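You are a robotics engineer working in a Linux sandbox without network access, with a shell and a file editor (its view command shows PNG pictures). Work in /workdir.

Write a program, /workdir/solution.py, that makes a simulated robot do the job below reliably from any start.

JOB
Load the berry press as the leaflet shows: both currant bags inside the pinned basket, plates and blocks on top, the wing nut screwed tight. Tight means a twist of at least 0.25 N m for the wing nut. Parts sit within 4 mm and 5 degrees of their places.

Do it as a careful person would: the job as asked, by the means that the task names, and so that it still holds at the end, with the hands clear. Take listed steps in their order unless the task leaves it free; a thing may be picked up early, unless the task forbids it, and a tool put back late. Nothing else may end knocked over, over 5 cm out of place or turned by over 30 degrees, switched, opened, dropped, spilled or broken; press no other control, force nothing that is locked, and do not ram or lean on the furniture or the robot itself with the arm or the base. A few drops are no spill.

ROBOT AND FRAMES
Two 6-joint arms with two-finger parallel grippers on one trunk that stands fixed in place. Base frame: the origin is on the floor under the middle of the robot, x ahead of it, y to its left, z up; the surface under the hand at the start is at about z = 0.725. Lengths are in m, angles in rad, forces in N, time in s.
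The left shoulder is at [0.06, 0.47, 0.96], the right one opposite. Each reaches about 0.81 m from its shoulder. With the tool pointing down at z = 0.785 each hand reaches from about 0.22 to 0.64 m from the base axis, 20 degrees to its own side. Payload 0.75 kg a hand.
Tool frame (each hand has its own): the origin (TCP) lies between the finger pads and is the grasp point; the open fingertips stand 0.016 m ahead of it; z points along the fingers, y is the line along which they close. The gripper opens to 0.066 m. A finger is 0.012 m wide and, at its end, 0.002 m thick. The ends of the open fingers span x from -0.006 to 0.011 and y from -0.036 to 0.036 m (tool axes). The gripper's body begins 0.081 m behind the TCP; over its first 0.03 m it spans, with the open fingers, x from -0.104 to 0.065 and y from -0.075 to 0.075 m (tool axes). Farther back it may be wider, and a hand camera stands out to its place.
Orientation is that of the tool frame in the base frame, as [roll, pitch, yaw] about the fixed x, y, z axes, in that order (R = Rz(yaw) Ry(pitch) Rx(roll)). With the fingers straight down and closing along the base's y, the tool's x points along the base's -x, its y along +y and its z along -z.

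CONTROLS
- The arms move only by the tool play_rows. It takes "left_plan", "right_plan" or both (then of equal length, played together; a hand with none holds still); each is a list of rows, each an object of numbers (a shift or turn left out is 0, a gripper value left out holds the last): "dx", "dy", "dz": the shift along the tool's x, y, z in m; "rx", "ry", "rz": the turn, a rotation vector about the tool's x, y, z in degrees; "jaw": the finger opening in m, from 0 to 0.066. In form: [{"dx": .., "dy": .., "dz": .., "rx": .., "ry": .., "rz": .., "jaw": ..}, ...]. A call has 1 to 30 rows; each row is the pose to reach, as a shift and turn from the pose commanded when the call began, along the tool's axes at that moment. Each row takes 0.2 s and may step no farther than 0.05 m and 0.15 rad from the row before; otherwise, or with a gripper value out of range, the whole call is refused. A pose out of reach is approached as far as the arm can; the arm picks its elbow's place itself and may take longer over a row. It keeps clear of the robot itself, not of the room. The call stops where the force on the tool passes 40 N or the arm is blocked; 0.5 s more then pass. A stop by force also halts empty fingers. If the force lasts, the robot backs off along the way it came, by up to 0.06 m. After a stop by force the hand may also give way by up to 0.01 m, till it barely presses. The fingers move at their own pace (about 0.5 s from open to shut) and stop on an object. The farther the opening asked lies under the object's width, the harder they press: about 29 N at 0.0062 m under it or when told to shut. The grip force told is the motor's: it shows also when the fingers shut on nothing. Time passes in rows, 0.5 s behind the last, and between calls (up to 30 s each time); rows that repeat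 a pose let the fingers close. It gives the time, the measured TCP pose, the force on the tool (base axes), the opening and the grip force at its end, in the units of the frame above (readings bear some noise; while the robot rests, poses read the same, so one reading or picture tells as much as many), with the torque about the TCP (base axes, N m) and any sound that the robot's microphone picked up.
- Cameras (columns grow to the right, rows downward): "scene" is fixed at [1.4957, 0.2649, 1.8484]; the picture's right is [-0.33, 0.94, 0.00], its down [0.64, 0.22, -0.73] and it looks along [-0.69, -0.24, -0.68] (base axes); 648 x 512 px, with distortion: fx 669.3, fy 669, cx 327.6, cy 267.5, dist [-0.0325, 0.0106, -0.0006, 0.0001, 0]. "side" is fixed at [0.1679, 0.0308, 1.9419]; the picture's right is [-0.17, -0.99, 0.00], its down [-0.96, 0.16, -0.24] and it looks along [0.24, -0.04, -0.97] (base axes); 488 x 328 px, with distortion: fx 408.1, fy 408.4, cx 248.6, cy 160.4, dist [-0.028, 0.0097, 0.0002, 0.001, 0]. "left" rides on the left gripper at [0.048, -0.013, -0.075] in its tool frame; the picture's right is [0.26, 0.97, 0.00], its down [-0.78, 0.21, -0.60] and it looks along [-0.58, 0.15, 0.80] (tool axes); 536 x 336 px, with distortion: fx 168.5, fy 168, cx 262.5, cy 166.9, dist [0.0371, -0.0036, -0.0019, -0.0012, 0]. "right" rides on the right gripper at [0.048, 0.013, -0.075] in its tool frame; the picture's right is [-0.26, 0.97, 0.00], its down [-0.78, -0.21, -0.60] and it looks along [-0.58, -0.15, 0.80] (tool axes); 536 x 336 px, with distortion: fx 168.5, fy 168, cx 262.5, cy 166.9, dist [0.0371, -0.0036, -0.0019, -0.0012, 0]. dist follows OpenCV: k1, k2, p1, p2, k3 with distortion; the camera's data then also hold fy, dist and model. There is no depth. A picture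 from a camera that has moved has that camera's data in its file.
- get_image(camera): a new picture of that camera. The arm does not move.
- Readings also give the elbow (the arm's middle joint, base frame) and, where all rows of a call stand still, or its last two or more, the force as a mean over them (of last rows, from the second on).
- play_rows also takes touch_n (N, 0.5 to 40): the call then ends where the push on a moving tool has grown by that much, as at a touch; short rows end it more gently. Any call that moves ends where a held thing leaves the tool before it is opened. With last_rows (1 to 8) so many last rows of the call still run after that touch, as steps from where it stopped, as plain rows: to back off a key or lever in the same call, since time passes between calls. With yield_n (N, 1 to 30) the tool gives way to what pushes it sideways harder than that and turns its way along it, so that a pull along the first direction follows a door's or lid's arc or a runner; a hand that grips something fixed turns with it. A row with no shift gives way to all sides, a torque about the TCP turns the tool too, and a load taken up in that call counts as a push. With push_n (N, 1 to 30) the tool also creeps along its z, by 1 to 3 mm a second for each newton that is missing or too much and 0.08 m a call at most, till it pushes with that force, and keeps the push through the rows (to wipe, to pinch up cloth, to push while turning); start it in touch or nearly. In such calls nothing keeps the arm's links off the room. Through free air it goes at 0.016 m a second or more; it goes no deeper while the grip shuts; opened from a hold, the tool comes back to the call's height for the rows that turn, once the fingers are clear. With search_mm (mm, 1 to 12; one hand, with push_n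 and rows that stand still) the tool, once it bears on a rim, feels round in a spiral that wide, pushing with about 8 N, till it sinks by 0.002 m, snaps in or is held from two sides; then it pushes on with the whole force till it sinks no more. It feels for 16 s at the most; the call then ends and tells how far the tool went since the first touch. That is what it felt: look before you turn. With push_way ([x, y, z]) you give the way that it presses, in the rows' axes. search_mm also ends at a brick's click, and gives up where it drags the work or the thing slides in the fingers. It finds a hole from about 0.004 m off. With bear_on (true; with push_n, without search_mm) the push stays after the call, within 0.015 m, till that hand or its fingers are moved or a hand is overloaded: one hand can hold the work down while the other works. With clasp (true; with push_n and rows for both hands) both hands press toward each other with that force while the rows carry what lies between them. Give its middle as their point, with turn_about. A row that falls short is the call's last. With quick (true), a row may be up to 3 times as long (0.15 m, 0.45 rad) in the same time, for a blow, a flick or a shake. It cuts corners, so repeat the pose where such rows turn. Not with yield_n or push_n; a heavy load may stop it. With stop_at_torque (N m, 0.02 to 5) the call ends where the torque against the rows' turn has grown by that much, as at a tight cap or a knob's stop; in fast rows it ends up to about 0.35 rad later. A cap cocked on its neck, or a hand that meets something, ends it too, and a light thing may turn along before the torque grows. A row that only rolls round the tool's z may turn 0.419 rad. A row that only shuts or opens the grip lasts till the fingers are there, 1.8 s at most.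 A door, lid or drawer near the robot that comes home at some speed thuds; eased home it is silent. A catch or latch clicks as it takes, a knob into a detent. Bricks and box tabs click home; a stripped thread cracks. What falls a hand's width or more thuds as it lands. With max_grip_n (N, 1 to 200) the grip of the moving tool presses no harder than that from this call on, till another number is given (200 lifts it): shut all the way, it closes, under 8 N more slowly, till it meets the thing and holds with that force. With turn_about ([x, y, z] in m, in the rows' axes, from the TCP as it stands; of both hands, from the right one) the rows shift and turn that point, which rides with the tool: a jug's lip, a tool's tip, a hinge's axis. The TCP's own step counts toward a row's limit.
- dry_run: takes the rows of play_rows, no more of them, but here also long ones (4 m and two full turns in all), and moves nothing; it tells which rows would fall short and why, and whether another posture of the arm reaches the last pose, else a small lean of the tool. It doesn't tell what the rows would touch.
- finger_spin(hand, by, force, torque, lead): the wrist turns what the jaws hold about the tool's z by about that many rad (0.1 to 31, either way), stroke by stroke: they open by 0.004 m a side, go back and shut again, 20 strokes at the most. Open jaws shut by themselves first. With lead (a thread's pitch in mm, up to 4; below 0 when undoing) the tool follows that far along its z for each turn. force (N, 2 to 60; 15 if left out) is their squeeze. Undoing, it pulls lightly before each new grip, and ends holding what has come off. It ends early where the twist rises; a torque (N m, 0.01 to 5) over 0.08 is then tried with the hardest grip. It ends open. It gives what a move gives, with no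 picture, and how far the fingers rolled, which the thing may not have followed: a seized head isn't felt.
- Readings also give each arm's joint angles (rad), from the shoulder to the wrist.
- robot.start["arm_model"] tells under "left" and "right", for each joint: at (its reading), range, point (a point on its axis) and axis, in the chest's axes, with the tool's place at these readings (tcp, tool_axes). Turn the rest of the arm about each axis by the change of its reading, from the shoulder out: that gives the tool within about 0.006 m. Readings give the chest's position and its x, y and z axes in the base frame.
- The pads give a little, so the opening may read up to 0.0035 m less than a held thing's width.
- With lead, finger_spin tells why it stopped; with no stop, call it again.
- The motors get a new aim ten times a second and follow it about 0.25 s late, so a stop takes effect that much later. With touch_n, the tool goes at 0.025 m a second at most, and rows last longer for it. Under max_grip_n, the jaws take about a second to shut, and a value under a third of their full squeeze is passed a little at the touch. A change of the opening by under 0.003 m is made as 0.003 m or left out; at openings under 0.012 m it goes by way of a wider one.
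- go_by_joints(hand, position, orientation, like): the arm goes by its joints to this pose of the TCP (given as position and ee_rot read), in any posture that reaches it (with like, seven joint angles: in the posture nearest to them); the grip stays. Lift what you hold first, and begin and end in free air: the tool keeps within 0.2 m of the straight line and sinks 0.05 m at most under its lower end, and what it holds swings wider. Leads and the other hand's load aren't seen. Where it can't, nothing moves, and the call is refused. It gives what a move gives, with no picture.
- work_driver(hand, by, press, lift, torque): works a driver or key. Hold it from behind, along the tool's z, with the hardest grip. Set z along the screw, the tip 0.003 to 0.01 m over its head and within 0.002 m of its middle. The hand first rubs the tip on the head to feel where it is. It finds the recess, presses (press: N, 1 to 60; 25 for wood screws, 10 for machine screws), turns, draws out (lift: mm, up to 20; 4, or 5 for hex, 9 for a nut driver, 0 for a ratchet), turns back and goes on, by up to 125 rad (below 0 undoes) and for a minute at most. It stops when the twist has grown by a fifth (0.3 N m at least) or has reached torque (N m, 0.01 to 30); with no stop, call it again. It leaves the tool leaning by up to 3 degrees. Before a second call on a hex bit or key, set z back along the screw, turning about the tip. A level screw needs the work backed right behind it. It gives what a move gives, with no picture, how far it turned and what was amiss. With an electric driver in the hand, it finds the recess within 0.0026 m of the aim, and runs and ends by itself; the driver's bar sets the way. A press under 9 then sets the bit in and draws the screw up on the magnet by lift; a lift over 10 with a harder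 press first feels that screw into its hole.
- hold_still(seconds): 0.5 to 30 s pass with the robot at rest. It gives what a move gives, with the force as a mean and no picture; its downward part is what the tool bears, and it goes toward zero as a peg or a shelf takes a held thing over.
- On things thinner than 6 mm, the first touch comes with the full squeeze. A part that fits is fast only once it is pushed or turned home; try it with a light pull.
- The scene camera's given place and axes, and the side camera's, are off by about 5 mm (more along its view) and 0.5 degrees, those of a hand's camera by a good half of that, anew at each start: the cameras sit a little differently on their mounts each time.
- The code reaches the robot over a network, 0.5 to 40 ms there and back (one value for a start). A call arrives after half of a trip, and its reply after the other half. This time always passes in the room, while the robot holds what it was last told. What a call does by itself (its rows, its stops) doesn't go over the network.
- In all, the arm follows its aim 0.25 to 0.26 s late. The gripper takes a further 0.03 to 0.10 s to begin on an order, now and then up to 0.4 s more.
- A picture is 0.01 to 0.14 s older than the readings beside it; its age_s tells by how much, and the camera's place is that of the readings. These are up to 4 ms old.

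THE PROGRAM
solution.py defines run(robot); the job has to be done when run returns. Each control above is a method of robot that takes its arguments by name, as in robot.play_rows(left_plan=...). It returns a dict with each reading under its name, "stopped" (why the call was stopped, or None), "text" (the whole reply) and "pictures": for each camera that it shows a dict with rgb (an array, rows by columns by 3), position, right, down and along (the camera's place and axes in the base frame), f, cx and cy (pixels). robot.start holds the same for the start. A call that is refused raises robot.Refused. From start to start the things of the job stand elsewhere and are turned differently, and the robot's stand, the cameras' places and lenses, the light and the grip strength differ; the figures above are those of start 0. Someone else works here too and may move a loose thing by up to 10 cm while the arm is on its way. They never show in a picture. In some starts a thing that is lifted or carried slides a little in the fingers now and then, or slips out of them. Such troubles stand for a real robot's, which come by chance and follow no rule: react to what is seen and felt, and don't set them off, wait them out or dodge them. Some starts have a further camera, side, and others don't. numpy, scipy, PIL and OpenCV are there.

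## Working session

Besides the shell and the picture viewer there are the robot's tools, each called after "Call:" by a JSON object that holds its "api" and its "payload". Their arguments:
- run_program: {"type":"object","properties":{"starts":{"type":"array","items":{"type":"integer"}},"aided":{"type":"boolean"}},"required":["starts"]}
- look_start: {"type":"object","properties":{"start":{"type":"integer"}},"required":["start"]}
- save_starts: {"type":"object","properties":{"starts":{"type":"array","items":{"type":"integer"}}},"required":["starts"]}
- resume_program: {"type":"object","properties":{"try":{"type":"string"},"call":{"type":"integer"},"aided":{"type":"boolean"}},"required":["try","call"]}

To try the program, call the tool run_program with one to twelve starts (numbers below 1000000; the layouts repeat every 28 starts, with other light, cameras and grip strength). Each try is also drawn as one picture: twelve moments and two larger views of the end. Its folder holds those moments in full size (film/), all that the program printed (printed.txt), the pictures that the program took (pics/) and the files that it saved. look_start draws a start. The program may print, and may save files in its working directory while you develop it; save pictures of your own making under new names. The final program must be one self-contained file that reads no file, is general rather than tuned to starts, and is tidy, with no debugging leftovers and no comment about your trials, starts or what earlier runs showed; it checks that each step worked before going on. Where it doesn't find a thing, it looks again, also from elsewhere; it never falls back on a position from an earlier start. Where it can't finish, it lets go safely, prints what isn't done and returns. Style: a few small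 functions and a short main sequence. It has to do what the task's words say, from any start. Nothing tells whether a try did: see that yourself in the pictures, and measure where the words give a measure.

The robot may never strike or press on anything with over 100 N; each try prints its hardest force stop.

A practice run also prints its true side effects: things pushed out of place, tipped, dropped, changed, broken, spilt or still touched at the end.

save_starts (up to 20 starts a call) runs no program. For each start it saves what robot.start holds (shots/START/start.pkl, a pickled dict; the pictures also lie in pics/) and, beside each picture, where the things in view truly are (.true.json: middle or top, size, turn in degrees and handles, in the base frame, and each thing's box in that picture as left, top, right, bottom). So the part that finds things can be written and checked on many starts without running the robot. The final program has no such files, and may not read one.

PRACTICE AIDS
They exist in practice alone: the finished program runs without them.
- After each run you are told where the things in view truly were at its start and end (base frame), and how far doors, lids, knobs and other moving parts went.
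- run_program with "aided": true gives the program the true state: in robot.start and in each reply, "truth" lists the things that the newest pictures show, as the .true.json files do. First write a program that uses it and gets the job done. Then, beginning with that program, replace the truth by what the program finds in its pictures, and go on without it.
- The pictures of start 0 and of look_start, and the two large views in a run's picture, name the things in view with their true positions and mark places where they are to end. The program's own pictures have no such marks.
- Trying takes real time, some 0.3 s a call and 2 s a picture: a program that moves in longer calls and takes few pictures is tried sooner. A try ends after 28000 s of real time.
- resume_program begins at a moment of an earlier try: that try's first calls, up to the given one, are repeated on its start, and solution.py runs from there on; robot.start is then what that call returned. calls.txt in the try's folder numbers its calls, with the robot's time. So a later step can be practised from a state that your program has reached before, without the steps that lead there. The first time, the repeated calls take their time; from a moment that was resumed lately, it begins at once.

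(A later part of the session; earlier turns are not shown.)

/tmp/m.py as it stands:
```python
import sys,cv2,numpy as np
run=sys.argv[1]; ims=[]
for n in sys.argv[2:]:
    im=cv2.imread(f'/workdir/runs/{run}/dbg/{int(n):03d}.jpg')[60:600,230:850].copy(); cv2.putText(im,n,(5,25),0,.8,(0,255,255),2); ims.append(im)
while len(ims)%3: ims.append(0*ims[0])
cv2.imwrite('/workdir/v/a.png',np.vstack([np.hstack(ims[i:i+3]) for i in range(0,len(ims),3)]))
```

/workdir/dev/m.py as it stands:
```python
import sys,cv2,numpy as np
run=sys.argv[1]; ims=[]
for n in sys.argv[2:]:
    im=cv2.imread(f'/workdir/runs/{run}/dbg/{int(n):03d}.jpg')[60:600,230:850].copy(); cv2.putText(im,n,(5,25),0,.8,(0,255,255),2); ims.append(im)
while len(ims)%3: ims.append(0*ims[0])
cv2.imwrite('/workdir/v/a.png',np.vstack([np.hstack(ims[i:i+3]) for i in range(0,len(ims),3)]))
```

Call:
{"api": "run_program", "payload": {"starts": [168,169,170,171,172,173,174,175,176,177,178,179], "aided": true}}

```text
start 168: the program ran to its end; ended at 1379 s after 576 calls; force stops 1, the hardest at 40 N; side effects: none; picture: runs/027_start168/film.png
truly, at the start (base frame, m): berry press middle [0.551, -0.1, 0.812], turned -90.0 degrees; black-banded basket half middle [0.61, 0.106, 0.775], turned -90.0 degrees; green-banded basket half middle [0.483, 0.11, 0.775], turned 81.0 degrees; currant bag middle [0.653, -0.367, 0.761], turned -13.0 degrees; pressing plate middle [0.753, -0.478, 0.742], turned -63.0 degrees; pressing block middle [0.442, -0.258, 0.737], turned -126.0 degrees; locking pin middle [0.384, 0.198, 0.733], turned 11.0 degrees; currant bag middle [0.384, -0.152, 0.761], turned 90.0 degrees; pressing plate middle [0.547, -0.343, 0.742], turned -97.0 degrees; pressing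 block middle [0.403, -0.335, 0.737], turned -89.0 degrees; locking pin middle [0.596, 0.251, 0.733], turned 90.0 degrees; wing nut middle [0.472, 0.419, 0.745], turned -24.0 degrees; pin holder middle [0.49, 0.285, 0.742], turned 0.0 degrees
truly, at the end (base frame, m): berry press middle [0.417, -0.014, 0.812], turned -99.0 degrees; black-banded basket half middle [0.582, -0.003, 0.763], turned 5.0 degrees; green-banded basket half middle [0.5, 0.145, 0.775], turned -18.0 degrees; currant bag middle [0.394, -0.014, 0.795], turned 85.0 degrees; pressing plate middle [0.753, -0.478, 0.742], turned -63.0 degrees; pressing block middle [0.442, -0.258, 0.737], turned -126.0 degrees; locking pin middle [0.384, 0.198, 0.733], turned 11.0 degrees; currant bag middle [0.475, -0.035, 0.801], turned -74.0 degrees; pressing plate middle [0.547, -0.343, 0.742], turned -97.0 degrees; pressing block middle [0.403, -0.335, 0.737], turned -89.0 degrees; locking pin middle [0.596, 0.251, 0.733], turned 90.0 degrees; wing nut middle [0.472, 0.419, 0.745], turned -24.0 degrees; pin holder middle [0.49, 0.285, 0.742], turned 0.0 degrees
[78] Trying again: the black is not where it was
[119] Trying again: the left arm was stopped: stopped in row 24 (left hand): the force on the tool passed its limit at 40 N (the readings are from after the stop); the commanded pose is now the measured one
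[153] Trying again: the left arm was stopped: stopped in row 3 (left hand): the held thing left the tool; the commanded pose is now the measured one
[155] The bag sits badly and is taken again.
[157] Trying again: the fingers did not get round the bag
[159] The bag sits badly and is taken again.
[161] Trying again: the fingers did not get round the bag
[163] The bag sits badly and is taken again.
[165] Trying again: the fingers did not get round the bag
[167] The bag sits badly and is taken again.
[169] Trying again: the fingers did not get round the bag
[231] Not done: the black is not to be found. Still to go in: black, green, pin, pin, plate, plate, block, block, nut. Nut tight: False.

start 169: the program ran to its end; ended at 1590 s after 728 calls; force stops 1, the hardest at 40 N; side effects: none; picture: runs/027_start169/film.png
truly, at the start (base frame, m): berry press middle [0.434, -0.083, 0.812], turned -102.0 degrees; black-banded basket half middle [0.402, 0.119, 0.775], turned 165.0 degrees; green-banded basket half middle [0.503, 0.314, 0.775], turned -22.0 degrees; currant bag middle [0.277, -0.477, 0.761], turned 150.0 degrees; pressing plate middle [0.456, -0.339, 0.742], turned 92.0 degrees; pressing block middle [0.39, -0.502, 0.737], turned -21.0 degrees; locking pin middle [0.217, 0.237, 0.733], turned 141.0 degrees; currant bag middle [0.35, -0.26, 0.761], turned 159.0 degrees; pressing plate middle [0.57, -0.454, 0.742], turned -134.0 degrees; pressing block middle [0.242, -0.112, 0.737], turned 122.0 degrees; locking pin middle [0.593, 0.104, 0.733], turned -169.0 degrees; wing nut middle [0.283, 0.39, 0.745], turned 126.0 degrees; pin holder middle [0.34, 0.285, 0.742], turned 0.0 degrees
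truly, at the end (base frame, m): berry press middle [0.353, -0.035, 0.812], turned -100.0 degrees; black-banded basket half middle [0.392, -0.041, 0.809], turned -100.0 degrees; green-banded basket half middle [0.335, -0.03, 0.809], turned 80.0 degrees; currant bag middle [0.332, -0.028, 0.795], turned 79.0 degrees; pressing plate middle [0.331, -0.029, 0.848], turned 78.0 degrees; pressing block middle [0.375, -0.06, 0.87], turned -103.0 degrees; locking pin middle [0.35, -0.111, 0.848], turned 57.0 degrees; currant bag middle [0.396, -0.043, 0.795], turned -101.0 degrees; pressing plate middle [0.395, -0.043, 0.848], turned -101.0 degrees; pressing block middle [0.364, -0.014, 0.871], turned -102.0 degrees; locking pin middle [0.377, 0.04, 0.848], turned -14.0 degrees; wing nut middle [0.362, -0.037, 0.902], turned -114.0 degrees; pin holder middle [0.34, 0.285, 0.742], turned 0.0 degrees
[118] Trying again: the left arm was stopped: stopped in row 1 (left hand): the force on the tool passed its limit at 40 N (the readings are from after the stop); the commanded pose is now the measured one
[205] Trying again: the block does not go down into its place

start 170: the program ran to its end; ended at 1694 s after 750 calls; force stops 0; side effects: none; picture: runs/027_start170/film.png
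truly, at the start (base frame, m): berry press middle [0.555, -0.106, 0.812], turned -98.0 degrees; black-banded basket half middle [0.587, 0.092, 0.775], turned -159.0 degrees; green-banded basket half middle [0.435, 0.124, 0.775], turned 87.0 degrees; currant bag middle [0.533, -0.337, 0.761], turned -107.0 degrees; pressing plate middle [0.466, -0.501, 0.742], turned 86.0 degrees; pressing block middle [0.344, 0.065, 0.737], turned 2.0 degrees; locking pin middle [0.472, 0.379, 0.733], turned -77.0 degrees; currant bag middle [0.751, -0.326, 0.761], turned 0.0 degrees; pressing plate middle [0.413, -0.346, 0.742], turned 179.0 degrees; pressing block middle [0.629, -0.447, 0.737], turned -172.0 degrees; locking pin middle [0.619, 0.192, 0.733], turned 110.0 degrees; wing nut middle [0.327, 0.3, 0.745], turned -159.0 degrees; pin holder middle [0.44, 0.285, 0.742], turned 0.0 degrees
truly, at the end (base frame, m): berry press middle [0.358, -0.013, 0.812], turned -120.0 degrees; black-banded basket half middle [0.392, -0.031, 0.809], turned -119.0 degrees; green-banded basket half middle [0.341, -0.004, 0.809], turned 61.0 degrees; currant bag middle [0.396, -0.032, 0.795], turned -119.0 degrees; pressing plate middle [0.339, -0.004, 0.848], turned 60.0 degrees; pressing block middle [0.376, 0.001, 0.871], turned 64.0 degrees; locking pin middle [0.403, 0.05, 0.848], turned -62.0 degrees; currant bag middle [0.339, -0.002, 0.795], turned 62.0 degrees; pressing plate middle [0.396, -0.032, 0.848], turned -117.0 degrees; pressing block middle [0.358, -0.036, 0.871], turned 65.0 degrees; locking pin middle [0.329, -0.085, 0.848], turned 54.0 degrees; wing nut middle [0.366, -0.017, 0.902], turned -116.0 degrees; pin holder middle [0.44, 0.285, 0.742], turned 0.0 degrees
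[115] Trying again: the left arm was stopped: stopped in row 5 (left hand): the held thing left the tool; the commanded pose is now the measured one

start 171: the program ran to its end; ended at 1440 s after 629 calls; force stops 2, the hardest at 40 N; side effects: none; picture: runs/027_start171/film.png
truly, at the start (base frame, m): berry press middle [0.45, -0.05, 0.812], turned -90.0 degrees; black-banded basket half middle [0.519, 0.19, 0.775], turned -98.0 degrees; green-banded basket half middle [0.287, 0.367, 0.775], turned 85.0 degrees; currant bag middle [0.678, -0.275, 0.761], turned 102.0 degrees; pressing plate middle [0.557, -0.336, 0.742], turned -72.0 degrees; pressing block middle [0.553, -0.206, 0.737], turned 67.0 degrees; locking pin middle [0.304, 0.211, 0.733], turned 156.0 degrees; currant bag middle [0.337, -0.218, 0.761], turned -46.0 degrees; pressing plate middle [0.431, -0.349, 0.742], turned -84.0 degrees; pressing block middle [0.333, -0.322, 0.737], turned 57.0 degrees; locking pin middle [0.338, 0.113, 0.733], turned -173.0 degrees; wing nut middle [0.642, 0.308, 0.745], turned 9.0 degrees; pin holder middle [0.39, 0.335, 0.742], turned 0.0 degrees; leaflet middle [0.764, 0.038, 0.858], turned -88.0 degrees
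truly, at the end (base frame, m): berry press middle [0.388, 0.003, 0.812], turned -89.0 degrees; black-banded basket half middle [0.426, 0.004, 0.809], turned -89.0 degrees; green-banded basket half middle [0.369, 0.002, 0.809], turned 91.0 degrees; currant bag middle [0.366, 0.003, 0.795], turned 91.0 degrees; pressing plate middle [0.429, 0.004, 0.848], turned -90.0 degrees; pressing block middle [0.399, -0.016, 0.871], turned 90.0 degrees; locking pin middle [0.396, 0.08, 0.848], turned 7.0 degrees; currant bag middle [0.429, 0.004, 0.795], turned -89.0 degrees; pressing plate middle [0.366, 0.004, 0.848], turned 91.0 degrees; pressing block middle [0.398, 0.024, 0.871], turned -89.0 degrees; locking pin middle [0.399, -0.074, 0.848], turned 88.0 degrees; wing nut middle [0.397, 0.004, 0.902], turned -65.0 degrees; pin holder middle [0.39, 0.335, 0.742], turned 0.0 degrees
[89] Trying again: the left arm was stopped: stopped in row 1 (left hand): the force on the tool passed its limit at 40 N (the readings are from after the stop); the commanded pose is now the measured one
[94] Trying again: the left arm was stopped: stopped in row 1 (left hand): the force on the tool passed its limit at 40 N (the readings are from after the stop); the commanded pose is now the measured one

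start 172: the program ran to its end; ended at 1594 s after 695 calls; force stops 0; side effects: none; picture: runs/027_start172/film.png
truly, at the start (base frame, m): berry press middle [0.543, -0.108, 0.812], turned -100.0 degrees; black-banded basket half middle [0.599, 0.214, 0.775], turned -11.0 degrees; green-banded basket half middle [0.384, 0.117, 0.775], turned -51.0 degrees; currant bag middle [0.684, -0.381, 0.761], turned -3.0 degrees; pressing plate middle [0.569, -0.341, 0.742], turned 105.0 degrees; pressing block middle [0.342, -0.196, 0.737], turned 115.0 degrees; locking pin middle [0.585, 0.374, 0.733], turned -66.0 degrees; currant bag middle [0.351, -0.322, 0.761], turned -92.0 degrees; pressing plate middle [0.389, -0.507, 0.742], turned -131.0 degrees; pressing block middle [0.467, -0.335, 0.737], turned 155.0 degrees; locking pin middle [0.316, 0.272, 0.733], turned 46.0 degrees; wing nut middle [0.431, 0.389, 0.745], turned 15.0 degrees; pin holder middle [0.44, 0.285, 0.742], turned 0.0 degrees
truly, at the end (base frame, m): berry press middle [0.393, -0.01, 0.812], turned -106.0 degrees; black-banded basket half middle [0.43, -0.021, 0.809], turned -107.0 degrees; green-banded basket half middle [0.375, -0.005, 0.809], turned 73.0 degrees; currant bag middle [0.434, -0.022, 0.795], turned -106.0 degrees; pressing plate middle [0.433, -0.021, 0.848], turned -107.0 degrees; pressing block middle [0.408, 0.009, 0.871], turned 73.0 degrees; locking pin middle [0.381, -0.086, 0.848], turned 67.0 degrees; currant bag middle [0.372, -0.003, 0.795], turned 75.0 degrees; pressing plate middle [0.373, -0.002, 0.848], turned 73.0 degrees; pressing block middle [0.398, -0.032, 0.871], turned -106.0 degrees; locking pin middle [0.424, 0.061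, 0.848], turned -47.0 degrees; wing nut middle [0.402, -0.013, 0.902], turned 62.0 degrees; pin holder middle [0.44, 0.285, 0.742], turned 0.0 degrees
[38] Trying again: the press is not where it was
[41] Trying again: the press is not where it was

start 173: the program ran to its end; ended at 1295 s after 542 calls; force stops 1, the hardest at 40 N; side effects: none; picture: runs/027_start173/film.png
truly, at the start (base frame, m): berry press middle [0.45, -0.1, 0.812], turned -90.0 degrees; black-banded basket half middle [0.48, 0.113, 0.775], turned 76.0 degrees; green-banded basket half middle [0.32, 0.13, 0.775], turned -45.0 degrees; currant bag middle [0.572, -0.316, 0.761], turned -89.0 degrees; pressing plate middle [0.27, -0.24, 0.742], turned -87.0 degrees; pressing block middle [0.282, -0.064, 0.737], turned 11.0 degrees; locking pin middle [0.35, 0.373, 0.733], turned 50.0 degrees; currant bag middle [0.441, -0.283, 0.761], turned 139.0 degrees; pressing plate middle [0.493, -0.44, 0.742], turned -3.0 degrees; pressing block middle [0.316, -0.447, 0.737], turned 55.0 degrees; locking pin middle [0.623, 0.38, 0.733], turned -71.0 degrees; wing nut middle [0.489, 0.28, 0.745], turned -79.0 degrees; pin holder middle [0.39, 0.285, 0.742], turned 0.0 degrees
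truly, at the end (base frame, m): berry press middle [0.43, -0.038, 0.812], turned -101.0 degrees; black-banded basket half middle [0.467, -0.044, 0.809], turned -101.0 degrees; green-banded basket half middle [0.411, -0.033, 0.809], turned 78.0 degrees; currant bag middle [0.407, -0.034, 0.795], turned 80.0 degrees; pressing plate middle [0.408, -0.032, 0.848], turned 78.0 degrees; pressing block middle [0.282, -0.064, 0.737], turned 11.0 degrees; locking pin middle [0.423, -0.114, 0.848], turned 69.0 degrees; currant bag middle [0.471, -0.045, 0.795], turned -101.0 degrees; pressing plate middle [0.47, -0.044, 0.848], turned -101.0 degrees; pressing block middle [0.316, -0.447, 0.737], turned 55.0 degrees; locking pin middle [0.454, 0.036, 0.848], turned -20.0 degrees; wing nut middle [0.489, 0.28, 0.745], turned -79.0 degrees; pin holder middle [0.39, 0.285, 0.742], turned 0.0 degrees
[29] Trying again: the right arm was stopped: stopped in row 7 (right hand): the force on the tool passed its limit at 40 N (the readings are from after the stop); the commanded pose is now the measured one
[31] Trying again: the press is not where it was
[159] Trying again: the block is not where it was
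[227] Not done: the block is not to be found. Still to go in: block, block, nut. Nut tight: False.

start 174: the program ran to its end; ended at 1471 s after 629 calls; force stops 0; side effects: none; picture: runs/027_start174/film.png
truly, at the start (base frame, m): berry press middle [0.468, -0.111, 0.812], turned 93.0 degrees; black-banded basket half middle [0.566, 0.154, 0.775], turned -89.0 degrees; green-banded basket half middle [0.387, 0.097, 0.775], turned 165.0 degrees; currant bag middle [0.628, -0.295, 0.761], turned -7.0 degrees; pressing plate middle [0.651, -0.434, 0.742], turned -150.0 degrees; pressing block middle [0.339, -0.296, 0.737], turned 66.0 degrees; locking pin middle [0.343, 0.346, 0.733], turned -14.0 degrees; currant bag middle [0.52, -0.289, 0.761], turned 93.0 degrees; pressing plate middle [0.438, -0.474, 0.742], turned 98.0 degrees; pressing block middle [0.321, -0.426, 0.737], turned -1.0 degrees; locking pin middle [0.332, 0.211, 0.733], turned -86.0 degrees; wing nut middle [0.604, 0.377, 0.745], turned 59.0 degrees; pin holder middle [0.44, 0.285, 0.742], turned 0.0 degrees
truly, at the end (base frame, m): berry press middle [0.386, -0.056, 0.812], turned 91.0 degrees; black-banded basket half middle [0.347, -0.058, 0.809], turned 92.0 degrees; green-banded basket half middle [0.406, -0.055, 0.809], turned -88.0 degrees; currant bag middle [0.346, -0.058, 0.795], turned 92.0 degrees; pressing plate middle [0.409, -0.055, 0.848], turned -89.0 degrees; pressing block middle [0.379, -0.077, 0.871], turned -87.0 degrees; locking pin middle [0.374, 0.02, 0.848], turned -5.0 degrees; currant bag middle [0.409, -0.055, 0.795], turned -89.0 degrees; pressing plate middle [0.344, -0.057, 0.848], turned 91.0 degrees; pressing block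 middle [0.377, -0.035, 0.871], turned 91.0 degrees; locking pin middle [0.379, -0.133, 0.848], turned -151.0 degrees; wing nut middle [0.377, -0.056, 0.902], turned -115.0 degrees; pin holder middle [0.44, 0.285, 0.742], turned 0.0 degrees
[17] Trying again: the press is not where it was

start 175: the program ran to its end; ended at 1058 s after 436 calls; force stops 2, the hardest at 40 N; side effects: none; picture: runs/027_start175/film.png
truly, at the start (base frame, m): berry press middle [0.459, -0.028, 0.812], turned -6.0 degrees; black-banded basket half middle [0.25, -0.001, 0.775], turned 103.0 degrees; green-banded basket half middle [0.302, 0.183, 0.775], turned -29.0 degrees; currant bag middle [0.545, -0.298, 0.761], turned -76.0 degrees; pressing plate middle [0.509, -0.423, 0.742], turned 36.0 degrees; pressing block middle [0.328, -0.223, 0.737], turned -40.0 degrees; locking pin middle [0.438, 0.324, 0.733], turned 11.0 degrees; currant bag middle [0.424, -0.279, 0.761], turned 67.0 degrees; pressing plate middle [0.221, -0.207, 0.742], turned 86.0 degrees; pressing block middle [0.33, -0.343, 0.737], turned 161.0 degrees; locking pin middle [0.578, 0.315, 0.733], turned -149.0 degrees; wing nut middle [0.47, 0.19, 0.745], turned -52.0 degrees; pin holder middle [0.34, 0.335, 0.742], turned 0.0 degrees
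truly, at the end (base frame, m): berry press middle [0.406, -0.077, 0.812], turned -2.0 degrees; black-banded basket half middle [0.25, -0.001, 0.775], turned 103.0 degrees; green-banded basket half middle [0.302, 0.183, 0.775], turned -29.0 degrees; currant bag middle [0.375, -0.127, 0.789], turned -126.0 degrees; pressing plate middle [0.509, -0.423, 0.742], turned 36.0 degrees; pressing block middle [0.328, -0.223, 0.737], turned -40.0 degrees; locking pin middle [0.438, 0.324, 0.733], turned 11.0 degrees; currant bag middle [0.542, -0.168, 0.748], turned -74.0 degrees; pressing plate middle [0.221, -0.207, 0.742], turned 86.0 degrees; pressing block middle [0.33, -0.343, 0.737], turned 161.0 degrees; locking pin middle [0.578, 0.315, 0.733], turned -149.0 degrees; wing nut middle [0.47, 0.19, 0.745], turned -52.0 degrees; pin holder middle [0.34, 0.335, 0.742], turned 0.0 degrees
[47] Trying again: the bag does not go down into its place
[71] Trying again: the right arm was stopped: stopped in row 7 (right hand): the force on the tool passed its limit at 40 N (the readings are from after the stop); the commanded pose is now the measured one
[93] Trying again: the right arm was stopped: stopped in row 9 (right hand): the force on the tool passed its limit at 40 N (the readings are from after the stop); the commanded pose is now the measured one
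[180] Not done: the bag is not to be found. Still to go in: bag, bag, black, green, pin, pin, plate, plate, block, block, nut. Nut tight: False.

start 176: the program ran to its end; ended at 1437 s after 647 calls; force stops 1, the hardest at 40 N; side effects: none; picture: runs/027_start176/film.png
truly, at the start (base frame, m): berry press middle [0.516, -0.039, 0.812], turned -92.0 degrees; black-banded basket half middle [0.579, 0.175, 0.775], turned -90.0 degrees; green-banded basket half middle [0.418, 0.195, 0.775], turned -87.0 degrees; currant bag middle [0.619, -0.214, 0.761], turned -144.0 degrees; pressing plate middle [0.533, -0.441, 0.742], turned 169.0 degrees; pressing block middle [0.403, -0.216, 0.737], turned 15.0 degrees; locking pin middle [0.312, 0.369, 0.733], turned 161.0 degrees; currant bag middle [0.38, -0.4, 0.761], turned -143.0 degrees; pressing plate middle [0.494, -0.308, 0.742], turned -70.0 degrees; pressing block middle [0.341, -0.138, 0.737], turned -174.0 degrees; locking pin middle [0.635, 0.326, 0.733], turned 1.0 degrees; wing nut middle [0.662, 0.437, 0.745], turned 46.0 degrees; pin holder middle [0.44, 0.335, 0.742], turned 0.0 degrees
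truly, at the end (base frame, m): berry press middle [0.388, -0.028, 0.812], turned -110.0 degrees; black-banded basket half middle [0.425, -0.04, 0.809], turned -110.0 degrees; green-banded basket half middle [0.371, -0.021, 0.809], turned 70.0 degrees; currant bag middle [0.428, -0.042, 0.795], turned -111.0 degrees; pressing plate middle [0.369, -0.02, 0.848], turned 69.0 degrees; pressing block middle [0.391, -0.051, 0.871], turned -110.0 degrees; locking pin middle [0.371, -0.103, 0.848], turned 35.0 degrees; currant bag middle [0.368, -0.019, 0.795], turned 70.0 degrees; pressing plate middle [0.429, -0.041, 0.848], turned -110.0 degrees; pressing block middle [0.404, -0.01, 0.871], turned 71.0 degrees; locking pin middle [0.424, 0.041, 0.848], turned -36.0 degrees; wing nut middle [0.397, -0.031, 0.902], turned -126.0 degrees; pin holder middle [0.44, 0.335, 0.742], turned 0.0 degrees
[92] Trying again: the left arm was stopped: stopped in row 1 (left hand): the force on the tool passed its limit at 40 N (the readings are from after the stop); the commanded pose is now the measured one

start 177: the program ran to its end; ended at 1868 s after 815 calls; force stops 0; side effects: none; picture: runs/027_start177/film.png
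truly, at the start (base frame, m): berry press middle [0.53, -0.049, 0.812], turned -93.0 degrees; black-banded basket half middle [0.599, 0.196, 0.775], turned -72.0 degrees; green-banded basket half middle [0.428, 0.186, 0.775], turned -73.0 degrees; currant bag middle [0.621, -0.267, 0.761], turned -73.0 degrees; pressing plate middle [0.527, -0.445, 0.742], turned -94.0 degrees; pressing block middle [0.335, -0.004, 0.737], turned -86.0 degrees; locking pin middle [0.442, 0.442, 0.733], turned -49.0 degrees; currant bag middle [0.481, -0.262, 0.761], turned -56.0 degrees; pressing plate middle [0.338, -0.247, 0.742], turned 45.0 degrees; pressing block middle [0.328, -0.382, 0.737], turned -36.0 degrees; locking pin middle [0.333, 0.059, 0.733], turned -99.0 degrees; wing nut middle [0.63, 0.393, 0.745], turned -1.0 degrees; pin holder middle [0.44, 0.335, 0.742], turned 0.0 degrees; leaflet middle [0.801, -0.062, 0.858], turned -98.0 degrees
truly, at the end (base frame, m): berry press middle [0.464, -0.069, 0.812], turned -102.0 degrees; black-banded basket half middle [0.5, -0.077, 0.809], turned -102.0 degrees; green-banded basket half middle [0.444, -0.066, 0.809], turned 78.0 degrees; currant bag middle [0.505, -0.078, 0.795], turned -103.0 degrees; pressing plate middle [0.441, -0.066, 0.848], turned 78.0 degrees; pressing block middle [0.476, -0.052, 0.871], turned -100.0 degrees; locking pin middle [0.489, 0.003, 0.848], turned 41.0 degrees; currant bag middle [0.442, -0.066, 0.795], turned 78.0 degrees; pressing plate middle [0.504, -0.078, 0.848], turned -103.0 degrees; pressing block middle [0.468, -0.093, 0.871], turned 79.0 degrees; locking pin middle [0.456, -0.147, 0.848], turned 71.0 degrees; wing nut middle [0.473, -0.071, 0.902], turned -118.0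 degrees; pin holder middle [0.44, 0.335, 0.742], turned 0.0 degrees
[132] Trying again: the pin is not in its place
[140] Trying again: the left arm was stopped: it strayed

start 178: the program ran to its end; ended at 1469 s after 642 calls; force stops 0; side effects: none; picture: runs/027_start178/film.png
truly, at the start (base frame, m): berry press middle [0.538, 0.027, 0.812], turned -171.0 degrees; black-banded basket half middle [0.336, 0.199, 0.775], turned -94.0 degrees; green-banded basket half middle [0.488, 0.223, 0.775], turned -7.0 degrees; currant bag middle [0.615, -0.177, 0.761], turned 78.0 degrees; pressing plate middle [0.633, -0.368, 0.742], turned -119.0 degrees; pressing block middle [0.349, -0.153, 0.737], turned 136.0 degrees; locking pin middle [0.572, 0.401, 0.733], turned 159.0 degrees; currant bag middle [0.508, -0.235, 0.761], turned -81.0 degrees; pressing plate middle [0.489, -0.419, 0.742], turned 69.0 degrees; pressing block middle [0.382, -0.263, 0.737], turned -1.0 degrees; locking pin middle [0.514, 0.346, 0.733], turned 10.0 degrees; wing nut middle [0.67, 0.264, 0.745], turned 7.0 degrees; pin holder middle [0.44, 0.335, 0.742], turned 0.0 degrees
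truly, at the end (base frame, m): berry press middle [0.395, 0.012, 0.812], turned -150.0 degrees; black-banded basket half middle [0.412, -0.021, 0.809], turned -150.0 degrees; green-banded basket half middle [0.384, 0.028, 0.809], turned 30.0 degrees; currant bag middle [0.384, 0.032, 0.795], turned 30.0 degrees; pressing plate middle [0.415, -0.022, 0.848], turned -150.0 degrees; pressing block middle [0.418, 0.015, 0.871], turned -149.0 degrees; locking pin middle [0.332, -0.035, 0.848], turned 92.0 degrees; currant bag middle [0.414, -0.025, 0.795], turned -150.0 degrees; pressing plate middle [0.384, 0.032, 0.848], turned 30.0 degrees; pressing block middle [0.382, -0.007, 0.871], turned -150.0 degrees; locking pin middle [0.464, 0.041, 0.848], turned -28.0 degrees; wing nut middle [0.399, 0.004, 0.902], turned -149.0 degrees; pin holder middle [0.44, 0.335, 0.742], turned 0.0 degrees
[36] Trying again: the right arm was stopped: stopped in row 14 (right hand): the held thing left the tool; the commanded pose is now the measured one

start 179: the program ran to its end; ended at 1654 s after 704 calls; force stops 0; side effects: none; picture: runs/027_start179/film.png
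truly, at the start (base frame, m): berry press middle [0.538, -0.006, 0.812], turned -174.0 degrees; black-banded basket half middle [0.632, 0.252, 0.775], turned -87.0 degrees; green-banded basket half middle [0.375, 0.173, 0.775], turned 3.0 degrees; currant bag middle [0.597, -0.231, 0.761], turned 27.0 degrees; pressing plate middle [0.616, -0.416, 0.742], turned -131.0 degrees; pressing block middle [0.351, 0.037, 0.737], turned 57.0 degrees; locking pin middle [0.341, 0.429, 0.733], turned 9.0 degrees; currant bag middle [0.365, -0.337, 0.761], turned 1.0 degrees; pressing plate middle [0.383, -0.227, 0.742], turned -97.0 degrees; pressing block middle [0.481, -0.347, 0.737], turned 171.0 degrees; locking pin middle [0.532, 0.262, 0.733], turned -118.0 degrees; wing nut middle [0.35, 0.28, 0.745], turned 99.0 degrees; pin holder middle [0.44, 0.385, 0.742], turned 0.0 degrees
truly, at the end (base frame, m): berry press middle [0.378, 0.004, 0.812], turned 177.0 degrees; black-banded basket half middle [0.376, -0.034, 0.809], turned 178.0 degrees; green-banded basket half middle [0.378, 0.024, 0.809], turned -2.0 degrees; currant bag middle [0.377, 0.027, 0.795], turned -1.0 degrees; pressing plate middle [0.376, -0.038, 0.848], turned 178.0 degrees; pressing block middle [0.398, -0.006, 0.871], turned 179.0 degrees; locking pin middle [0.454, -0.008, 0.848], turned 13.0 degrees; currant bag middle [0.375, -0.036, 0.795], turned 178.0 degrees; pressing plate middle [0.378, 0.027, 0.848], turned -3.0 degrees; pressing block middle [0.357, -0.005, 0.871], turned 178.0 degrees; locking pin middle [0.3, -0.001, 0.848], turned 83.0 degrees; wing nut middle [0.377, -0.006, 0.902], turned -116.0 degrees; pin holder middle [0.44, 0.385, 0.742], turned 0.0 degrees
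[103] Trying again: the pin is not where it was
```

```bash
cd /workdir; ./lg 027_start169 105 122 | cut -c1-230; echo; ./lg 027_start171 78 97 | cut -c1-230; echo;  ./lg 027_start176 82 95 | cut -c1-230
```

```text
105 l [386 -8 244] w65.5
106 l [353 -8 246] w65.5
 seat pin 1 .34 est(-77.5 -0.0 91.8 -0.4 -1.3 100.0) true(-78.7 -1.0 92.5 0.0 0.0 101.0) tilt 0
107 l [248 253 171] w65.5
>> take c258 pin left cost 4.1 seat None contact [ 0. 0. 51.] toolz [0.1, -0.86, -0.5] spare 0.016 rough True
108 l [247 256 68] w32.5
109 l [244 257 32] w32.5
110 l [249 254 48] w14.3 *pin:.30 hand (-0.3 2.0 3.7 -0.5 -0.0 -0.5)
>> lower c271 
111 l [270 204 48] w14.3 *pin:.28 hand (-0.3 2.0 3.7 -0.5 -0.0 -0.5) goal (0.5 -1.1 28.9 -0.4 -0.3 0.4)
112 l [270 202 18] w14.3 *pin:.26 hand (-0.3 2.0 3.7 -0.5 -0.0 -0.5) goal (0.8 -2.8 -0.6 -0.4 -0.0 0.0)
>> let_go c275 
113 l [272 205 67] w36.3
>> install c278 
>> correction c278 
114 l [385 -6 252] w65.9
115 l [352 -7 243] w65.9
 seat pin 1 .39 est(-78.2 0.4 92.0 0.2 -1.1 99.9) true(-78.7 -1.0 92.5 0.0 0.0 101.0) tilt 0
116 l [271 207 170] w65.9
>> take c285 pin left cost 1.7 seat (0, 160) contact [ 0. 0. 52.] toolz [-0.0, -0.91, -0.42] spare 0.016 rough False
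117 l [270 203 66] w31.9
118 l [270 204 35] w31.9
STOP play_rows stopped in row 1 (left hand): the force on the tool passed its limit at 40 N (the readings are from after the stop); the commanded pose is now the measured
PRINT Trying again: the left arm was stopped: stopped in row 1 (left hand): the force on the tool passed its limit at 40 N (the readings are from after the stop); the com
>> recover c292 
>> let_go c292 
>> install c294 
>> correction c294 
119 l [386 -6 240] w65.9
120 l [353 -9 244] w65.9
 seat pin 1 .40 est(-78.8 0.8 91.9 1.0 -1.1 100.2) true(-78.7 -1.0 92.5 0.0 0.0 101.0) tilt 0
121 l [272 206 169] w65.9
>> take c301 pin left cost 2.6 seat (0, 160) contact [ 0. 0. 52.] toolz [-0.0, -0.75, -0.66] spare 0.016 rough False
122 l [274 204 62] w31.9

 78 l [333 -1 214] w8.4 *gre:.46 hand (0.9 0.6 -1.7 -0.0 0.3 0.2) goal (-1.0 0.1 86.0 -0.1 -0.1 -0.1)
 79 l [334 0 183] w8.4 *gre:.46 hand (0.9 0.6 -1.7 -0.0 0.3 0.2) goal (-0.9 2.8 54.3 0.6 0.1 0.3)
 80 l [333 0 159] w8.4 *gre:.45 hand (0.9 0.6 -1.7 -0.0 0.3 0.2) goal (-1.5 3.3 30.2 0.8 0.4 0.3)
 81 l [333 -2 145] w8.4 *gre:.44 hand (0.9 0.6 -1.7 -0.0 0.3 0.2) goal (-1.5 -0.3 16.7 0.1 0.0 -0.1)
 82 l [334 -1 128] w8.4 *gre:.46 hand (0.9 0.6 -1.7 -0.0 0.3 0.2) goal (-0.8 0.6 -0.3 0.0 0.0 -0.0)
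 83 l [334 -2 128] w8.4 *gre:.44 hand (0.9 0.6 -1.7 -0.0 0.3 0.2) goal (0.3 -0.8 -0.1 -0.1 -0.0 -0.1)
>> let_go c199 
 84 l [335 -1 176] w30.0
>> install c202 
>> correction c202 
 85 l [386 15 248] w66.1
 86 l [405 37 244] w66.1
 seat green 1 .19 est(0.6 -0.4 33.3 0.1 0.3 179.9) true(0.8 -1.5 34.5 0.0 0.0 179.0) tilt 0
 87 l [318 231 169] w66.1
>> take c209 pin left cost 1.5 seat (1, 260) contact [ 0. 0. 52.] toolz [-0.0, -0.91, -0.42] spare 0.016 rough False
 88 l [312 240 65] w31.9
 89 l [313 239 36] w31.9
STOP play_rows stopped in row 1 (left hand): the force on the tool passed its limit at 40 N (the readings are from after the stop); the commanded pose is now the measured
PRINT Trying again: the left arm was stopped: stopped in row 1 (left hand): the force on the tool passed its limit at 40 N (the readings are from after the stop); the com
>> recover c216 
>> let_go c216 
>> install c218 
>> correction c218 
 90 l [386 14 250] w65.7
 91 l [405 37 245] w65.7
 seat green 1 .16 est(0.6 -0.2 33.4 -0.0 0.2 179.8) true(0.8 -1.5 34.5 0.0 0.0 179.0) tilt 0
 92 l [344 133 168] w65.7
>> take c226 pin left cost 2.0 seat (1, 260) contact [ 0. 0. 52.] toolz [-0.0, -0.8, -0.6] spare 0.016 rough False
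 93 l [333 145 66] w31.5
 94 l [331 145 33] w31.5
STOP play_rows stopped in row 1 (left hand): the force on the tool passed its limit at 40 N (the readings are from after the stop); the commanded pose is now the measured
PRINT Trying again: the left arm was stopped: stopped in row 1 (left hand): the force on the tool passed its limit at 40 N (the readings are from after the stop); the com
>> recover c233 
>> let_go c233 
>> install c235 
>> correction c235 
 95 l [386 13 252] w66.1
 96 l [404 38 243] w66.1
 seat green 1 .18 est(1.0 0.4 33.6 -0.4 -0.4 179.9) true(0.8 -1.5 34.5 0.0 0.0 179.0) tilt 0
 97 l [317 232 169] w66.1
>> take c243 pin left cost 2.5 seat (1, 260) contact [ 0. 0. 52.] toolz [-0.0, -0.91, -0.42] spare 0.016 rough False

 82 l [340 -16 191] w8.3 *gre:.52 hand (0.2 -0.3 -1.5 0.3 0.0 -0.1) goal (0.4 -0.0 61.8 0.2 0.2 0.2)
 83 l [339 -16 171] w8.3 *gre:.51 hand (0.2 -0.3 -1.5 0.3 0.0 -0.1) goal (0.1 -0.3 41.1 0.0 0.1 -0.1)
 84 l [338 -15 146] w8.3 *gre:.52 hand (0.2 -0.3 -1.5 0.3 0.0 -0.1) goal (-0.5 -0.3 16.4 -0.1 -0.0 -0.1)
 85 l [338 -17 129] w8.3 *gre:.54 hand (0.2 -0.3 -1.5 0.3 0.0 -0.1) goal (-1.0 -1.8 0.1 -0.3 0.0 -0.1)
 86 l [339 -16 130] w8.3 *gre:.54 hand (0.2 -0.3 -1.5 0.3 0.0 -0.1) goal (-0.4 -1.4 -0.0 -0.4 0.2 -0.0)
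>> let_go c205 
 87 l [340 -16 180] w30.3
>> install c208 
>> correction c208 
 88 l [374 -7 250] w66.0
 89 l [380 -2 246] w66.0
 seat green 1 .14 est(0.5 -0.2 33.5 0.1 -0.2 -179.8) true(0.8 -0.7 34.5 0.0 0.0 180.0) tilt 0
 90 l [325 389 172] w66.0
>> take c215 pin left cost 1.3 seat (1, 240) contact [ 0. 0. 52.] toolz [-0.0, -0.8, -0.6] spare 0.016 rough False
 91 l [320 399 67] w31.9
 92 l [322 399 33] w31.9
STOP play_rows stopped in row 1 (left hand): the force on the tool passed its limit at 40 N (the readings are from after the stop); the commanded pose is now the measured
PRINT Trying again: the left arm was stopped: stopped in row 1 (left hand): the force on the tool passed its limit at 40 N (the readings are from after the stop); the com
>> recover c223 
>> let_go c223 
>> install c225 
>> correction c225 
 93 r [405 -64 245] w66.0
 94 r [389 -39 249] w66.0
 seat green 1 .22 est(0.7 0.6 33.3 0.3 -0.1 -179.8) true(0.8 -0.7 34.5 0.0 0.0 180.0) tilt 0
 95 l [327 389 171] w66.0
>> take c235 pin left cost 2.2 seat (0, 160) contact [ 0. 0. 52.] toolz [-0.0, -0.91, -0.42] spare 0.016 rough False
```

```bash
cd /workdir; ./lg 027_start168 74 160 | cut -c1-230
```

```text
 74 r [396 -35 154] w47.5
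>> install c189 
>> correction c189 
 75 r [411 -46 248] w65.9
 76 r [420 -24 253] w65.9
 seat bag 0 .37 est(-0.9 1.6 33.5 0.4 0.8 -0.7) true(-0.3 1.3 34.5 0.0 0.0 1.0) tilt 0
 seat bag 1 .62 est(-0.9 -0.0 34.3 -3.0 -0.1 -179.1) true(0.4 0.9 34.5 -0.0 -0.0 -179.0) tilt 0
 77 l [569 138 250] w65.9
>> take c197 black left cost 1.3 seat (0, 0) contact [-3.87 52.61 86. ] toolz [0.43, 0.25, -0.87] spare 0.016 rough False
 78 l [631 143 145] w24.5
PRINT Trying again: the black is not where it was
>> recover c199 
>> let_go c199 
>> install c201 
>> correction c201 
 79 l [405 8 241] w65.9
 80 l [412 16 245] w65.9
 seat bag 0 .58 est(-1.5 2.2 34.3 0.7 0.6 -0.5) true(-0.3 1.3 34.5 0.0 0.0 1.0) tilt 0
 seat bag 1 .44 est(-0.7 0.2 34.4 -1.8 -0.0 -179.2) true(0.4 0.9 34.5 -0.0 -0.0 -179.0) tilt 0
 81 l [566 134 240] w65.9
 82 l [591 119 242] w65.9
>> take c210 black left cost 2.5 seat (0, 0) contact [-3.87 52.61 86. ] toolz [0.61, 0.36, -0.71] spare 0.016 rough False
 83 l [665 100 146] w24.1
 84 l [667 102 115] w24.1
 85 l [662 101 113] w9.0 *bla:.20 hand (4.6 -3.9 -6.8 3.2 1.7 1.7)
>> lower c218 
 86 l [488 11 233] w9.0 *bla:.18 hand (4.6 -3.9 -6.8 3.2 1.7 1.7) goal (1.5 1.3 103.5 0.5 0.4 -0.3)
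 87 l [486 12 211] w9.0 *bla:.17 hand (4.6 -3.9 -6.8 3.2 1.7 1.7) goal (0.7 1.7 81.6 0.2 0.0 -0.1)
 88 l [485 11 210] w8.6 *bla:.16 hand (4.6 -3.9 -6.8 3.2 1.7 1.7) goal (-0.4 1.3 80.3 0.3 0.0 -0.3)
 89 l [487 10 199] w9.0 *bla:.19 hand (5.5 -3.9 -8.9 4.1 2.1 2.2) goal (0.9 1.3 69.7 0.0 -0.1 -1.3)
 90 l [488 12 196] w9.0 *bla:.15 hand (5.5 -3.9 -8.9 4.1 2.1 2.2) goal (4.2 0.6 66.5 -0.1 -0.5 0.5)
 91 l [494 11 187] w10.1 *bla:.15 hand (2.2 -11.6 -14.7 8.1 2.4 -0.1) goal (4.0 -5.6 63.5 -3.5 2.7 -0.0)
 92 l [492 12 185] w11.2 *bla:.16 hand (-2.2 -16.4 -18.2 11.1 0.6 -1.6) goal (3.6 -6.5 62.6 -4.9 1.4 0.1)
 93 l [483 9 195] w9.7 *bla:.19 hand (-5.0 -10.9 -9.8 8.1 -3.4 0.1) goal (6.0 -6.4 66.2 -2.6 -4.5 1.0)
 94 l [484 9 197] w8.6 *bla:.30 hand (-8.0 -2.8 1.3 4.1 -7.9 2.1) goal (10.7 -7.7 65.7 -3.0 -5.6 1.3)
 95 l [482 10 195] w8.3 *bla:.40 hand (-12.0 -0.7 6.9 3.0 -11.5 2.4) goal (4.1 -5.3 65.6 -2.8 -2.5 0.7)
 96 l [483 11 196] w8.3 *bla:.39 hand (-16.1 -0.7 10.0 2.6 -14.4 1.9) goal (2.7 -3.5 66.7 -2.6 -1.2 0.8)
 97 l [483 10 197] w8.3 *bla:.41 hand (-19.8 -0.9 12.2 2.3 -16.7 1.3) goal (2.3 -3.1 67.4 -2.1 -0.9 0.9)
 98 l [491 12 186] w9.0 *bla:.25 hand (-24.2 -7.6 8.6 6.3 -19.2 0.1) goal (5.4 -5.1 60.4 -5.1 1.4 -0.5)
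 99 l [483 9 196] w8.3 *bla:.36 hand (-32.0 -2.5 16.0 3.5 -26.0 1.4) goal (8.8 -6.8 64.0 -5.0 -5.4 0.4)
100 l [484 7 195] w7.9 *bla:.36 hand (-38.7 -0.5 19.7 1.9 -30.9 1.5) goal (5.6 -6.5 64.7 -4.3 -3.4 0.6)
101 l [482 11 206] w7.9 *bla:.38 hand (-43.3 0.3 21.2 1.1 -33.8 1.4) goal (1.5 0.1 75.5 -3.1 -2.4 1.0)
102 l [473 19 199] w7.9 *bla:.36 hand (-50.1 1.4 22.9 -0.3 -37.7 0.5) goal (-7.3 8.2 69.4 -3.3 -2.4 1.1)
103 l [468 31 193] w8.3 *bla:.25 hand (-62.3 -0.0 23.7 0.0 -46.1 -0.5) goal (-13.2 14.1 64.7 -8.0 -3.1 1.1)
104 l [452 49 159] w10.8 *bla:.04 hand (-69.0 -1.6 22.5 0.6 -49.0 -2.1) goal (-33.7 41.1 31.2 -2.2 0.3 1.9)
105 l [456 50 153] w11.2 *bla:.04 hand (-69.0 -1.6 22.5 0.6 -49.0 -2.1) goal (-29.4 44.4 23.6 -0.8 -0.6 1.1)
106 l [454 50 147] w12.2 *bla:.04 hand (-74.8 -2.2 21.2 0.6 -51.0 -3.9) goal (-29.2 39.7 18.0 -2.5 -0.9 3.1)
107 l [456 50 147] w12.2 *bla:.04 hand (-74.8 -2.2 21.2 0.6 -51.0 -3.9) goal (-26.0 41.2 16.7 -2.0 -1.8 1.9)
108 l [456 51 143] w13.0 *bla:.05 hand (-76.9 -3.0 20.3 0.7 -51.6 -4.8) goal (-25.8 40.9 13.6 -2.1 -1.7 2.6)
109 l [448 55 155] w13.7 *bla:.04 hand (-80.9 -3.0 17.5 0.5 -52.5 -6.8) goal (-34.3 44.2 28.0 -1.7 -0.9 4.0)
110 l [449 54 154] w14.0 *bla:.06 hand (-82.8 -3.4 15.3 0.6 -52.6 -8.1) goal (-34.0 43.7 28.3 -1.3 -0.7 3.3)
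111 l [446 53 147] w15.8 *bla:.06 hand (-83.0 -2.7 13.3 0.4 -51.7 -9.1) goal (-36.3 44.4 23.3 -0.1 -0.2 3.1)
112 l [450 51 145] w15.5 *bla:.06 hand (-85.3 -3.5 11.2 0.9 -52.4 -9.6) goal (-32.1 39.8 22.0 -1.5 -0.6 2.4)
113 l [449 51 145] w15.8 *bla:.06 hand (-85.3 -3.5 11.2 0.9 -52.4 -9.6) goal (-33.2 40.8 22.0 -1.1 -0.8 2.6)
114 l [458 49 142] w14.4 *bla:.07 hand (-88.2 -3.8 10.2 0.9 -53.7 -10.3) goal (-21.7 34.6 19.0 -3.5 -2.5 2.5)
115 l [447 55 155] w15.8 *bla:.08 hand (-95.5 -3.5 7.7 0.9 -56.6 -12.3) goal (-32.4 37.4 33.1 -4.2 -1.7 3.8)
116 l [441 56 155] w18.0 *bla:.06 hand (-100.6 -3.4 7.3 0.8 -58.0 -13.4) goal (-36.9 36.8 31.7 -3.7 -2.1 3.8)
117 l [438 57 156] w19.8 *bla:.06 hand (-105.8 -1.9 5.9 0.1 -59.7 -15.1) goal (-38.2 35.6 32.4 -4.2 -2.8 4.3)
118 l [437 59 159] w20.2 *bla:.08 hand (-106.7 -0.9 5.8 -0.5 -59.2 -16.5) goal (-38.7 40.0 34.6 -2.6 -2.6 4.4)
119 l [437 59 159] w20.9 *bla:.09 hand (-107.7 -0.1 5.2 -0.8 -59.1 -17.7) goal (-39.1 41.2 35.6 -2.4 -2.2 4.2)
STOP play_rows stopped in row 24 (left hand): the force on the tool passed its limit at 40 N (the readings are from after the stop); the commanded pose is now the measure
PRINT Trying again: the left arm was stopped: stopped in row 24 (left hand): the force on the tool passed its limit at 40 N (the readings are from after the stop); the co
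>> recover c295 
>> lower c295 
120 l [561 386 112] w8.6 *bla:.04 hand (-99.1 -1.4 6.9 -0.2 -55.7 -16.2) goal (-10.8 1.3 23.0 0.0 4.1 -0.9)
121 l [562 386 108] w8.6 *bla:.04 hand (-99.1 -1.4 6.9 -0.2 -55.7 -16.2) goal (-4.0 2.2 18.6 0.7 1.2 -0.2)
122 l [566 388 91] w8.6 *bla:.04 hand (-81.0 -5.1 13.6 1.6 -49.9 -9.5) goal (-17.1 0.8 -0.9 -0.3 5.9 -6.2)
123 l [566 387 91] w8.6 *bla:.12 hand (-68.2 -8.1 14.4 4.2 -47.9 -4.3) goal (-14.8 -2.3 -0.8 -1.0 2.7 -5.5)
>> let_go c305 
>> install c307 
>> correction c307 
124 l [403 10 240] w65.9
125 l [409 17 239] w65.9
 seat bag 0 .72 est(1.5 2.1 34.8 0.9 0.5 1.7) true(14.8 -1.0 34.5 0.0 0.0 -2.0) tilt 0
 seat bag 1 .43 est(-0.2 0.8 33.8 -1.5 0.8 -178.9) true(-0.2 -10.2 34.5 -0.0 -0.0 -165.0) tilt 0
126 l [554 356 254] w65.9
>> take c313 black left cost 0.9 seat (0, 0) contact [-15.99 58.87 86. ] toolz [0.41, 0.11, -0.91] spare 0.016 rough False
127 l [576 388 146] w24.1
128 l [576 388 115] w24.1
129 l [573 388 120] w8.3 *bla:.47 hand (-1.1 -0.0 -2.7 0.4 -0.1 -0.2)
>> lower c321 
130 l [481 -3 231] w8.3 *bla:.38 hand (-1.1 -0.0 -2.7 0.4 -0.1 -0.2) goal (-7.2 7.6 103.0 0.9 0.5 -0.2)
131 l [486 -5 243] w8.3 *bla:.38 hand (-1.1 -0.0 -2.7 0.4 -0.1 -0.2) goal (-0.3 2.8 113.9 -0.6 -0.6 -0.1)
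132 l [489 -8 204] w8.3 *bla:.39 hand (-1.1 -0.0 -2.7 0.4 -0.1 -0.2) goal (1.1 1.0 75.5 0.1 0.1 -0.1)
133 l [485 -8 203] w8.3 *bla:.38 hand (-1.1 -0.0 -2.7 0.4 -0.1 -0.2) goal (-3.4 2.5 74.7 0.9 0.7 0.1)
134 l [487 -9 207] w8.3 *bla:.39 hand (-1.1 -0.0 -2.7 0.4 -0.1 -0.2) goal (-1.2 1.0 78.3 0.5 0.3 -0.1)
135 l [489 -10 201] w8.3 *bla:.36 hand (-1.1 -0.0 -2.7 0.4 -0.1 -0.2) goal (3.1 -1.8 72.1 -0.8 -0.7 0.1)
136 l [486 -10 187] w7.9 *bla:.37 hand (-16.0 0.6 4.1 -0.2 -10.1 -1.0) goal (0.3 -16.2 58.2 -9.6 -1.2 0.6)
137 l [474 10 195] w8.6 *bla:.22 hand (-30.6 0.5 7.9 -0.4 -19.5 -1.4) goal (-10.8 4.8 65.3 -9.4 -1.4 1.3)
138 l [457 32 199] w10.8 *bla:.14 hand (-32.1 -0.7 7.2 0.3 -19.5 -2.3) goal (-30.2 40.6 68.6 -0.2 0.2 1.9)
139 l [460 31 199] w10.1 *bla:.10 hand (-32.1 -0.7 7.2 0.3 -19.5 -2.3) goal (-26.7 40.5 67.7 -0.2 -0.6 1.1)
140 l [459 31 199] w10.1 *bla:.10 hand (-32.1 -0.7 7.2 0.3 -19.5 -2.3) goal (-27.0 41.1 67.0 0.2 -0.7 1.0)
141 l [459 31 197] w10.4 *bla:.16 hand (-39.7 -2.8 5.7 1.8 -24.7 -2.0) goal (-28.2 33.9 67.1 -5.2 0.2 0.2)
142 l [455 42 189] w10.8 *bla:.13 hand (-40.3 -4.7 6.2 2.8 -24.2 -2.1) goal (-32.9 52.2 57.7 0.9 0.4 1.3)
143 l [465 40 186] w9.4 *bla:.20 hand (-47.1 -6.9 4.0 4.1 -28.2 -2.2) goal (-21.6 41.8 54.7 -4.0 -0.5 1.2)
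144 l [461 46 181] w10.1 *bla:.14 hand (-53.3 -6.4 2.8 3.8 -30.4 -3.4) goal (-22.4 48.0 48.3 -2.3 -1.9 2.8)
145 l [446 45 189] w11.2 *bla:.16 hand (-60.7 -4.6 0.3 3.2 -32.7 -5.5) goal (-38.1 42.3 60.4 -3.8 -0.7 3.8)
146 l [443 49 187] w13.0 *bla:.06 hand (-60.7 -4.6 0.3 3.2 -32.7 -5.5) goal (-41.4 52.5 56.4 -0.8 -1.1 1.9)
147 l [441 49 186] w13.3 *bla:.10 hand (-71.3 -3.4 -1.0 2.8 -36.5 -8.7) goal (-41.8 42.7 56.3 -4.6 -0.8 5.2)
148 l [439 58 185] w15.1 *bla:.04 hand (-71.3 -3.4 -1.0 2.8 -36.5 -8.7) goal (-44.6 60.7 53.7 -0.5 -1.1 2.4)
149 l [436 58 192] w14.0 *bla:.06 hand (-75.5 -2.1 -1.1 2.2 -38.1 -10.2) goal (-48.2 58.5 60.9 -2.2 -0.9 2.7)
150 l [438 58 178] w16.2 *bla:.03 hand (-81.9 -1.0 -4.2 2.0 -40.7 -12.2) goal (-45.0 54.2 47.7 -3.8 -1.1 3.4)
151 l [433 65 186] w16.9 *bla:.05 hand (-91.2 0.5 -9.7 2.5 -45.4 -14.4) goal (-49.9 56.7 58.5 -5.8 -0.4 4.1)
152 l [426 73 184] w14.0 *bla:.03 hand (-90.3 -0.1 -9.3 2.6 -44.7 -14.3) goal (-60.1 78.7 54.7 0.5 0.3 0.2)
153 l [430 73 177] w12.6 *bla:.02 hand (-97.7 1.1 -12.4 2.5 -47.4 -15.6) goal (-55.8 71.2 48.2 -2.1 0.0 1.2)
STOP play_rows stopped in row 3 (left hand): the held thing left the tool; the commanded pose is now the measured one
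PRINT Trying again: the left arm was stopped: stopped in row 3 (left hand): the held thing left the tool; the commanded pose is now the measured one
>> recover c375 
>> let_go c375 
>> install c377 
>> correction c377 
154 l [401 8 240] w65.5
155 l [407 16 242] w65.5
 seat bag 0 1.13 est(2.2 2.6 35.7 0.3 0.1 0.5) true(25.5 22.8 40.5 0.0 0.0 26.0) tilt 27
PRINT The bag sits badly and is taken again.
>> take c381 bag right cost 2.3 seat (0, 0) contact [18. 29.53 58. ] toolz [-0.34, 0.03, -0.94] spare 0.016 rough False
156 r [457 -45 156] w59.0
157 r [458 -43 127] w59.4
PRINT Trying again: the fingers did not get round the bag
>> recover c387 
>> let_go c387 
>> install c389 
>> correction c389 
158 r [402 -54 244] w65.9
159 r [411 -32 250] w65.9
 seat bag 0 1.09 est(2.5 2.0 35.6 0.1 0.0 0.2) true(25.0 22.5 40.5 0.0 0.0 25.0) tilt 28
PRINT The bag sits badly and is taken again.
>> take c394 bag right cost 2.0 seat (0, 0) contact [18. 29.53 58. ] toolz [-0.42, 0.03, -0.91] spare 0.016 rough False
160 r [450 -52 144] w59.0
```

```bash
cd /workdir; for a in "169 286 293" "171 210 217" "171 228 234" "176 217 224"; do set -- $a; awk -v a=$2 -v b=$3 '$1>=a&&$1<=b' runs/027_start$1/forces.txt | tr '\n' ';'; echo; done; grep -n "^29[0-2]\|^ *29[0-2]" runs/027_start169/calls.txt | cut -c1-600; head -5 runs/027_start169/calls.txt | cut -c1-400
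```

```text
286 116 [-6  5  3];288 117 [ 1 -2  3];290 118 [-8  7 11];291 118 [ 1 -2  3];293 118 [ 0 -3  7];
210 87 [0 0 4];212 88 [-5  2  5];214 89 [-6  7  7];215 89 [2 0 1];217 89 [2 0 7];
229 93 [-5  4  5];231 94 [-6  6 10];232 94 [ 4 -2  0];234 94 [0 1 7];
218 91 [-5 -1  3];220 92 [-5  1 12];221 92 [-6  0 11];222 92 [0 0 2];224 92 [0 0 2];
290:290 609.0 s play_rows
291:291 609.8 s play_rows
292:292 610.5 s go_by_joints
1 2.1 s go_by_joints
2 3.4 s go_by_joints
3 8.9 s play_rows
4 8.9 s get_image
5 20.7 s play_rows
```

```bash
cd /workdir; python dev/m.py 027_start168 77 78 81 82 83 84 85 86 88
```

```text
(no output)
```

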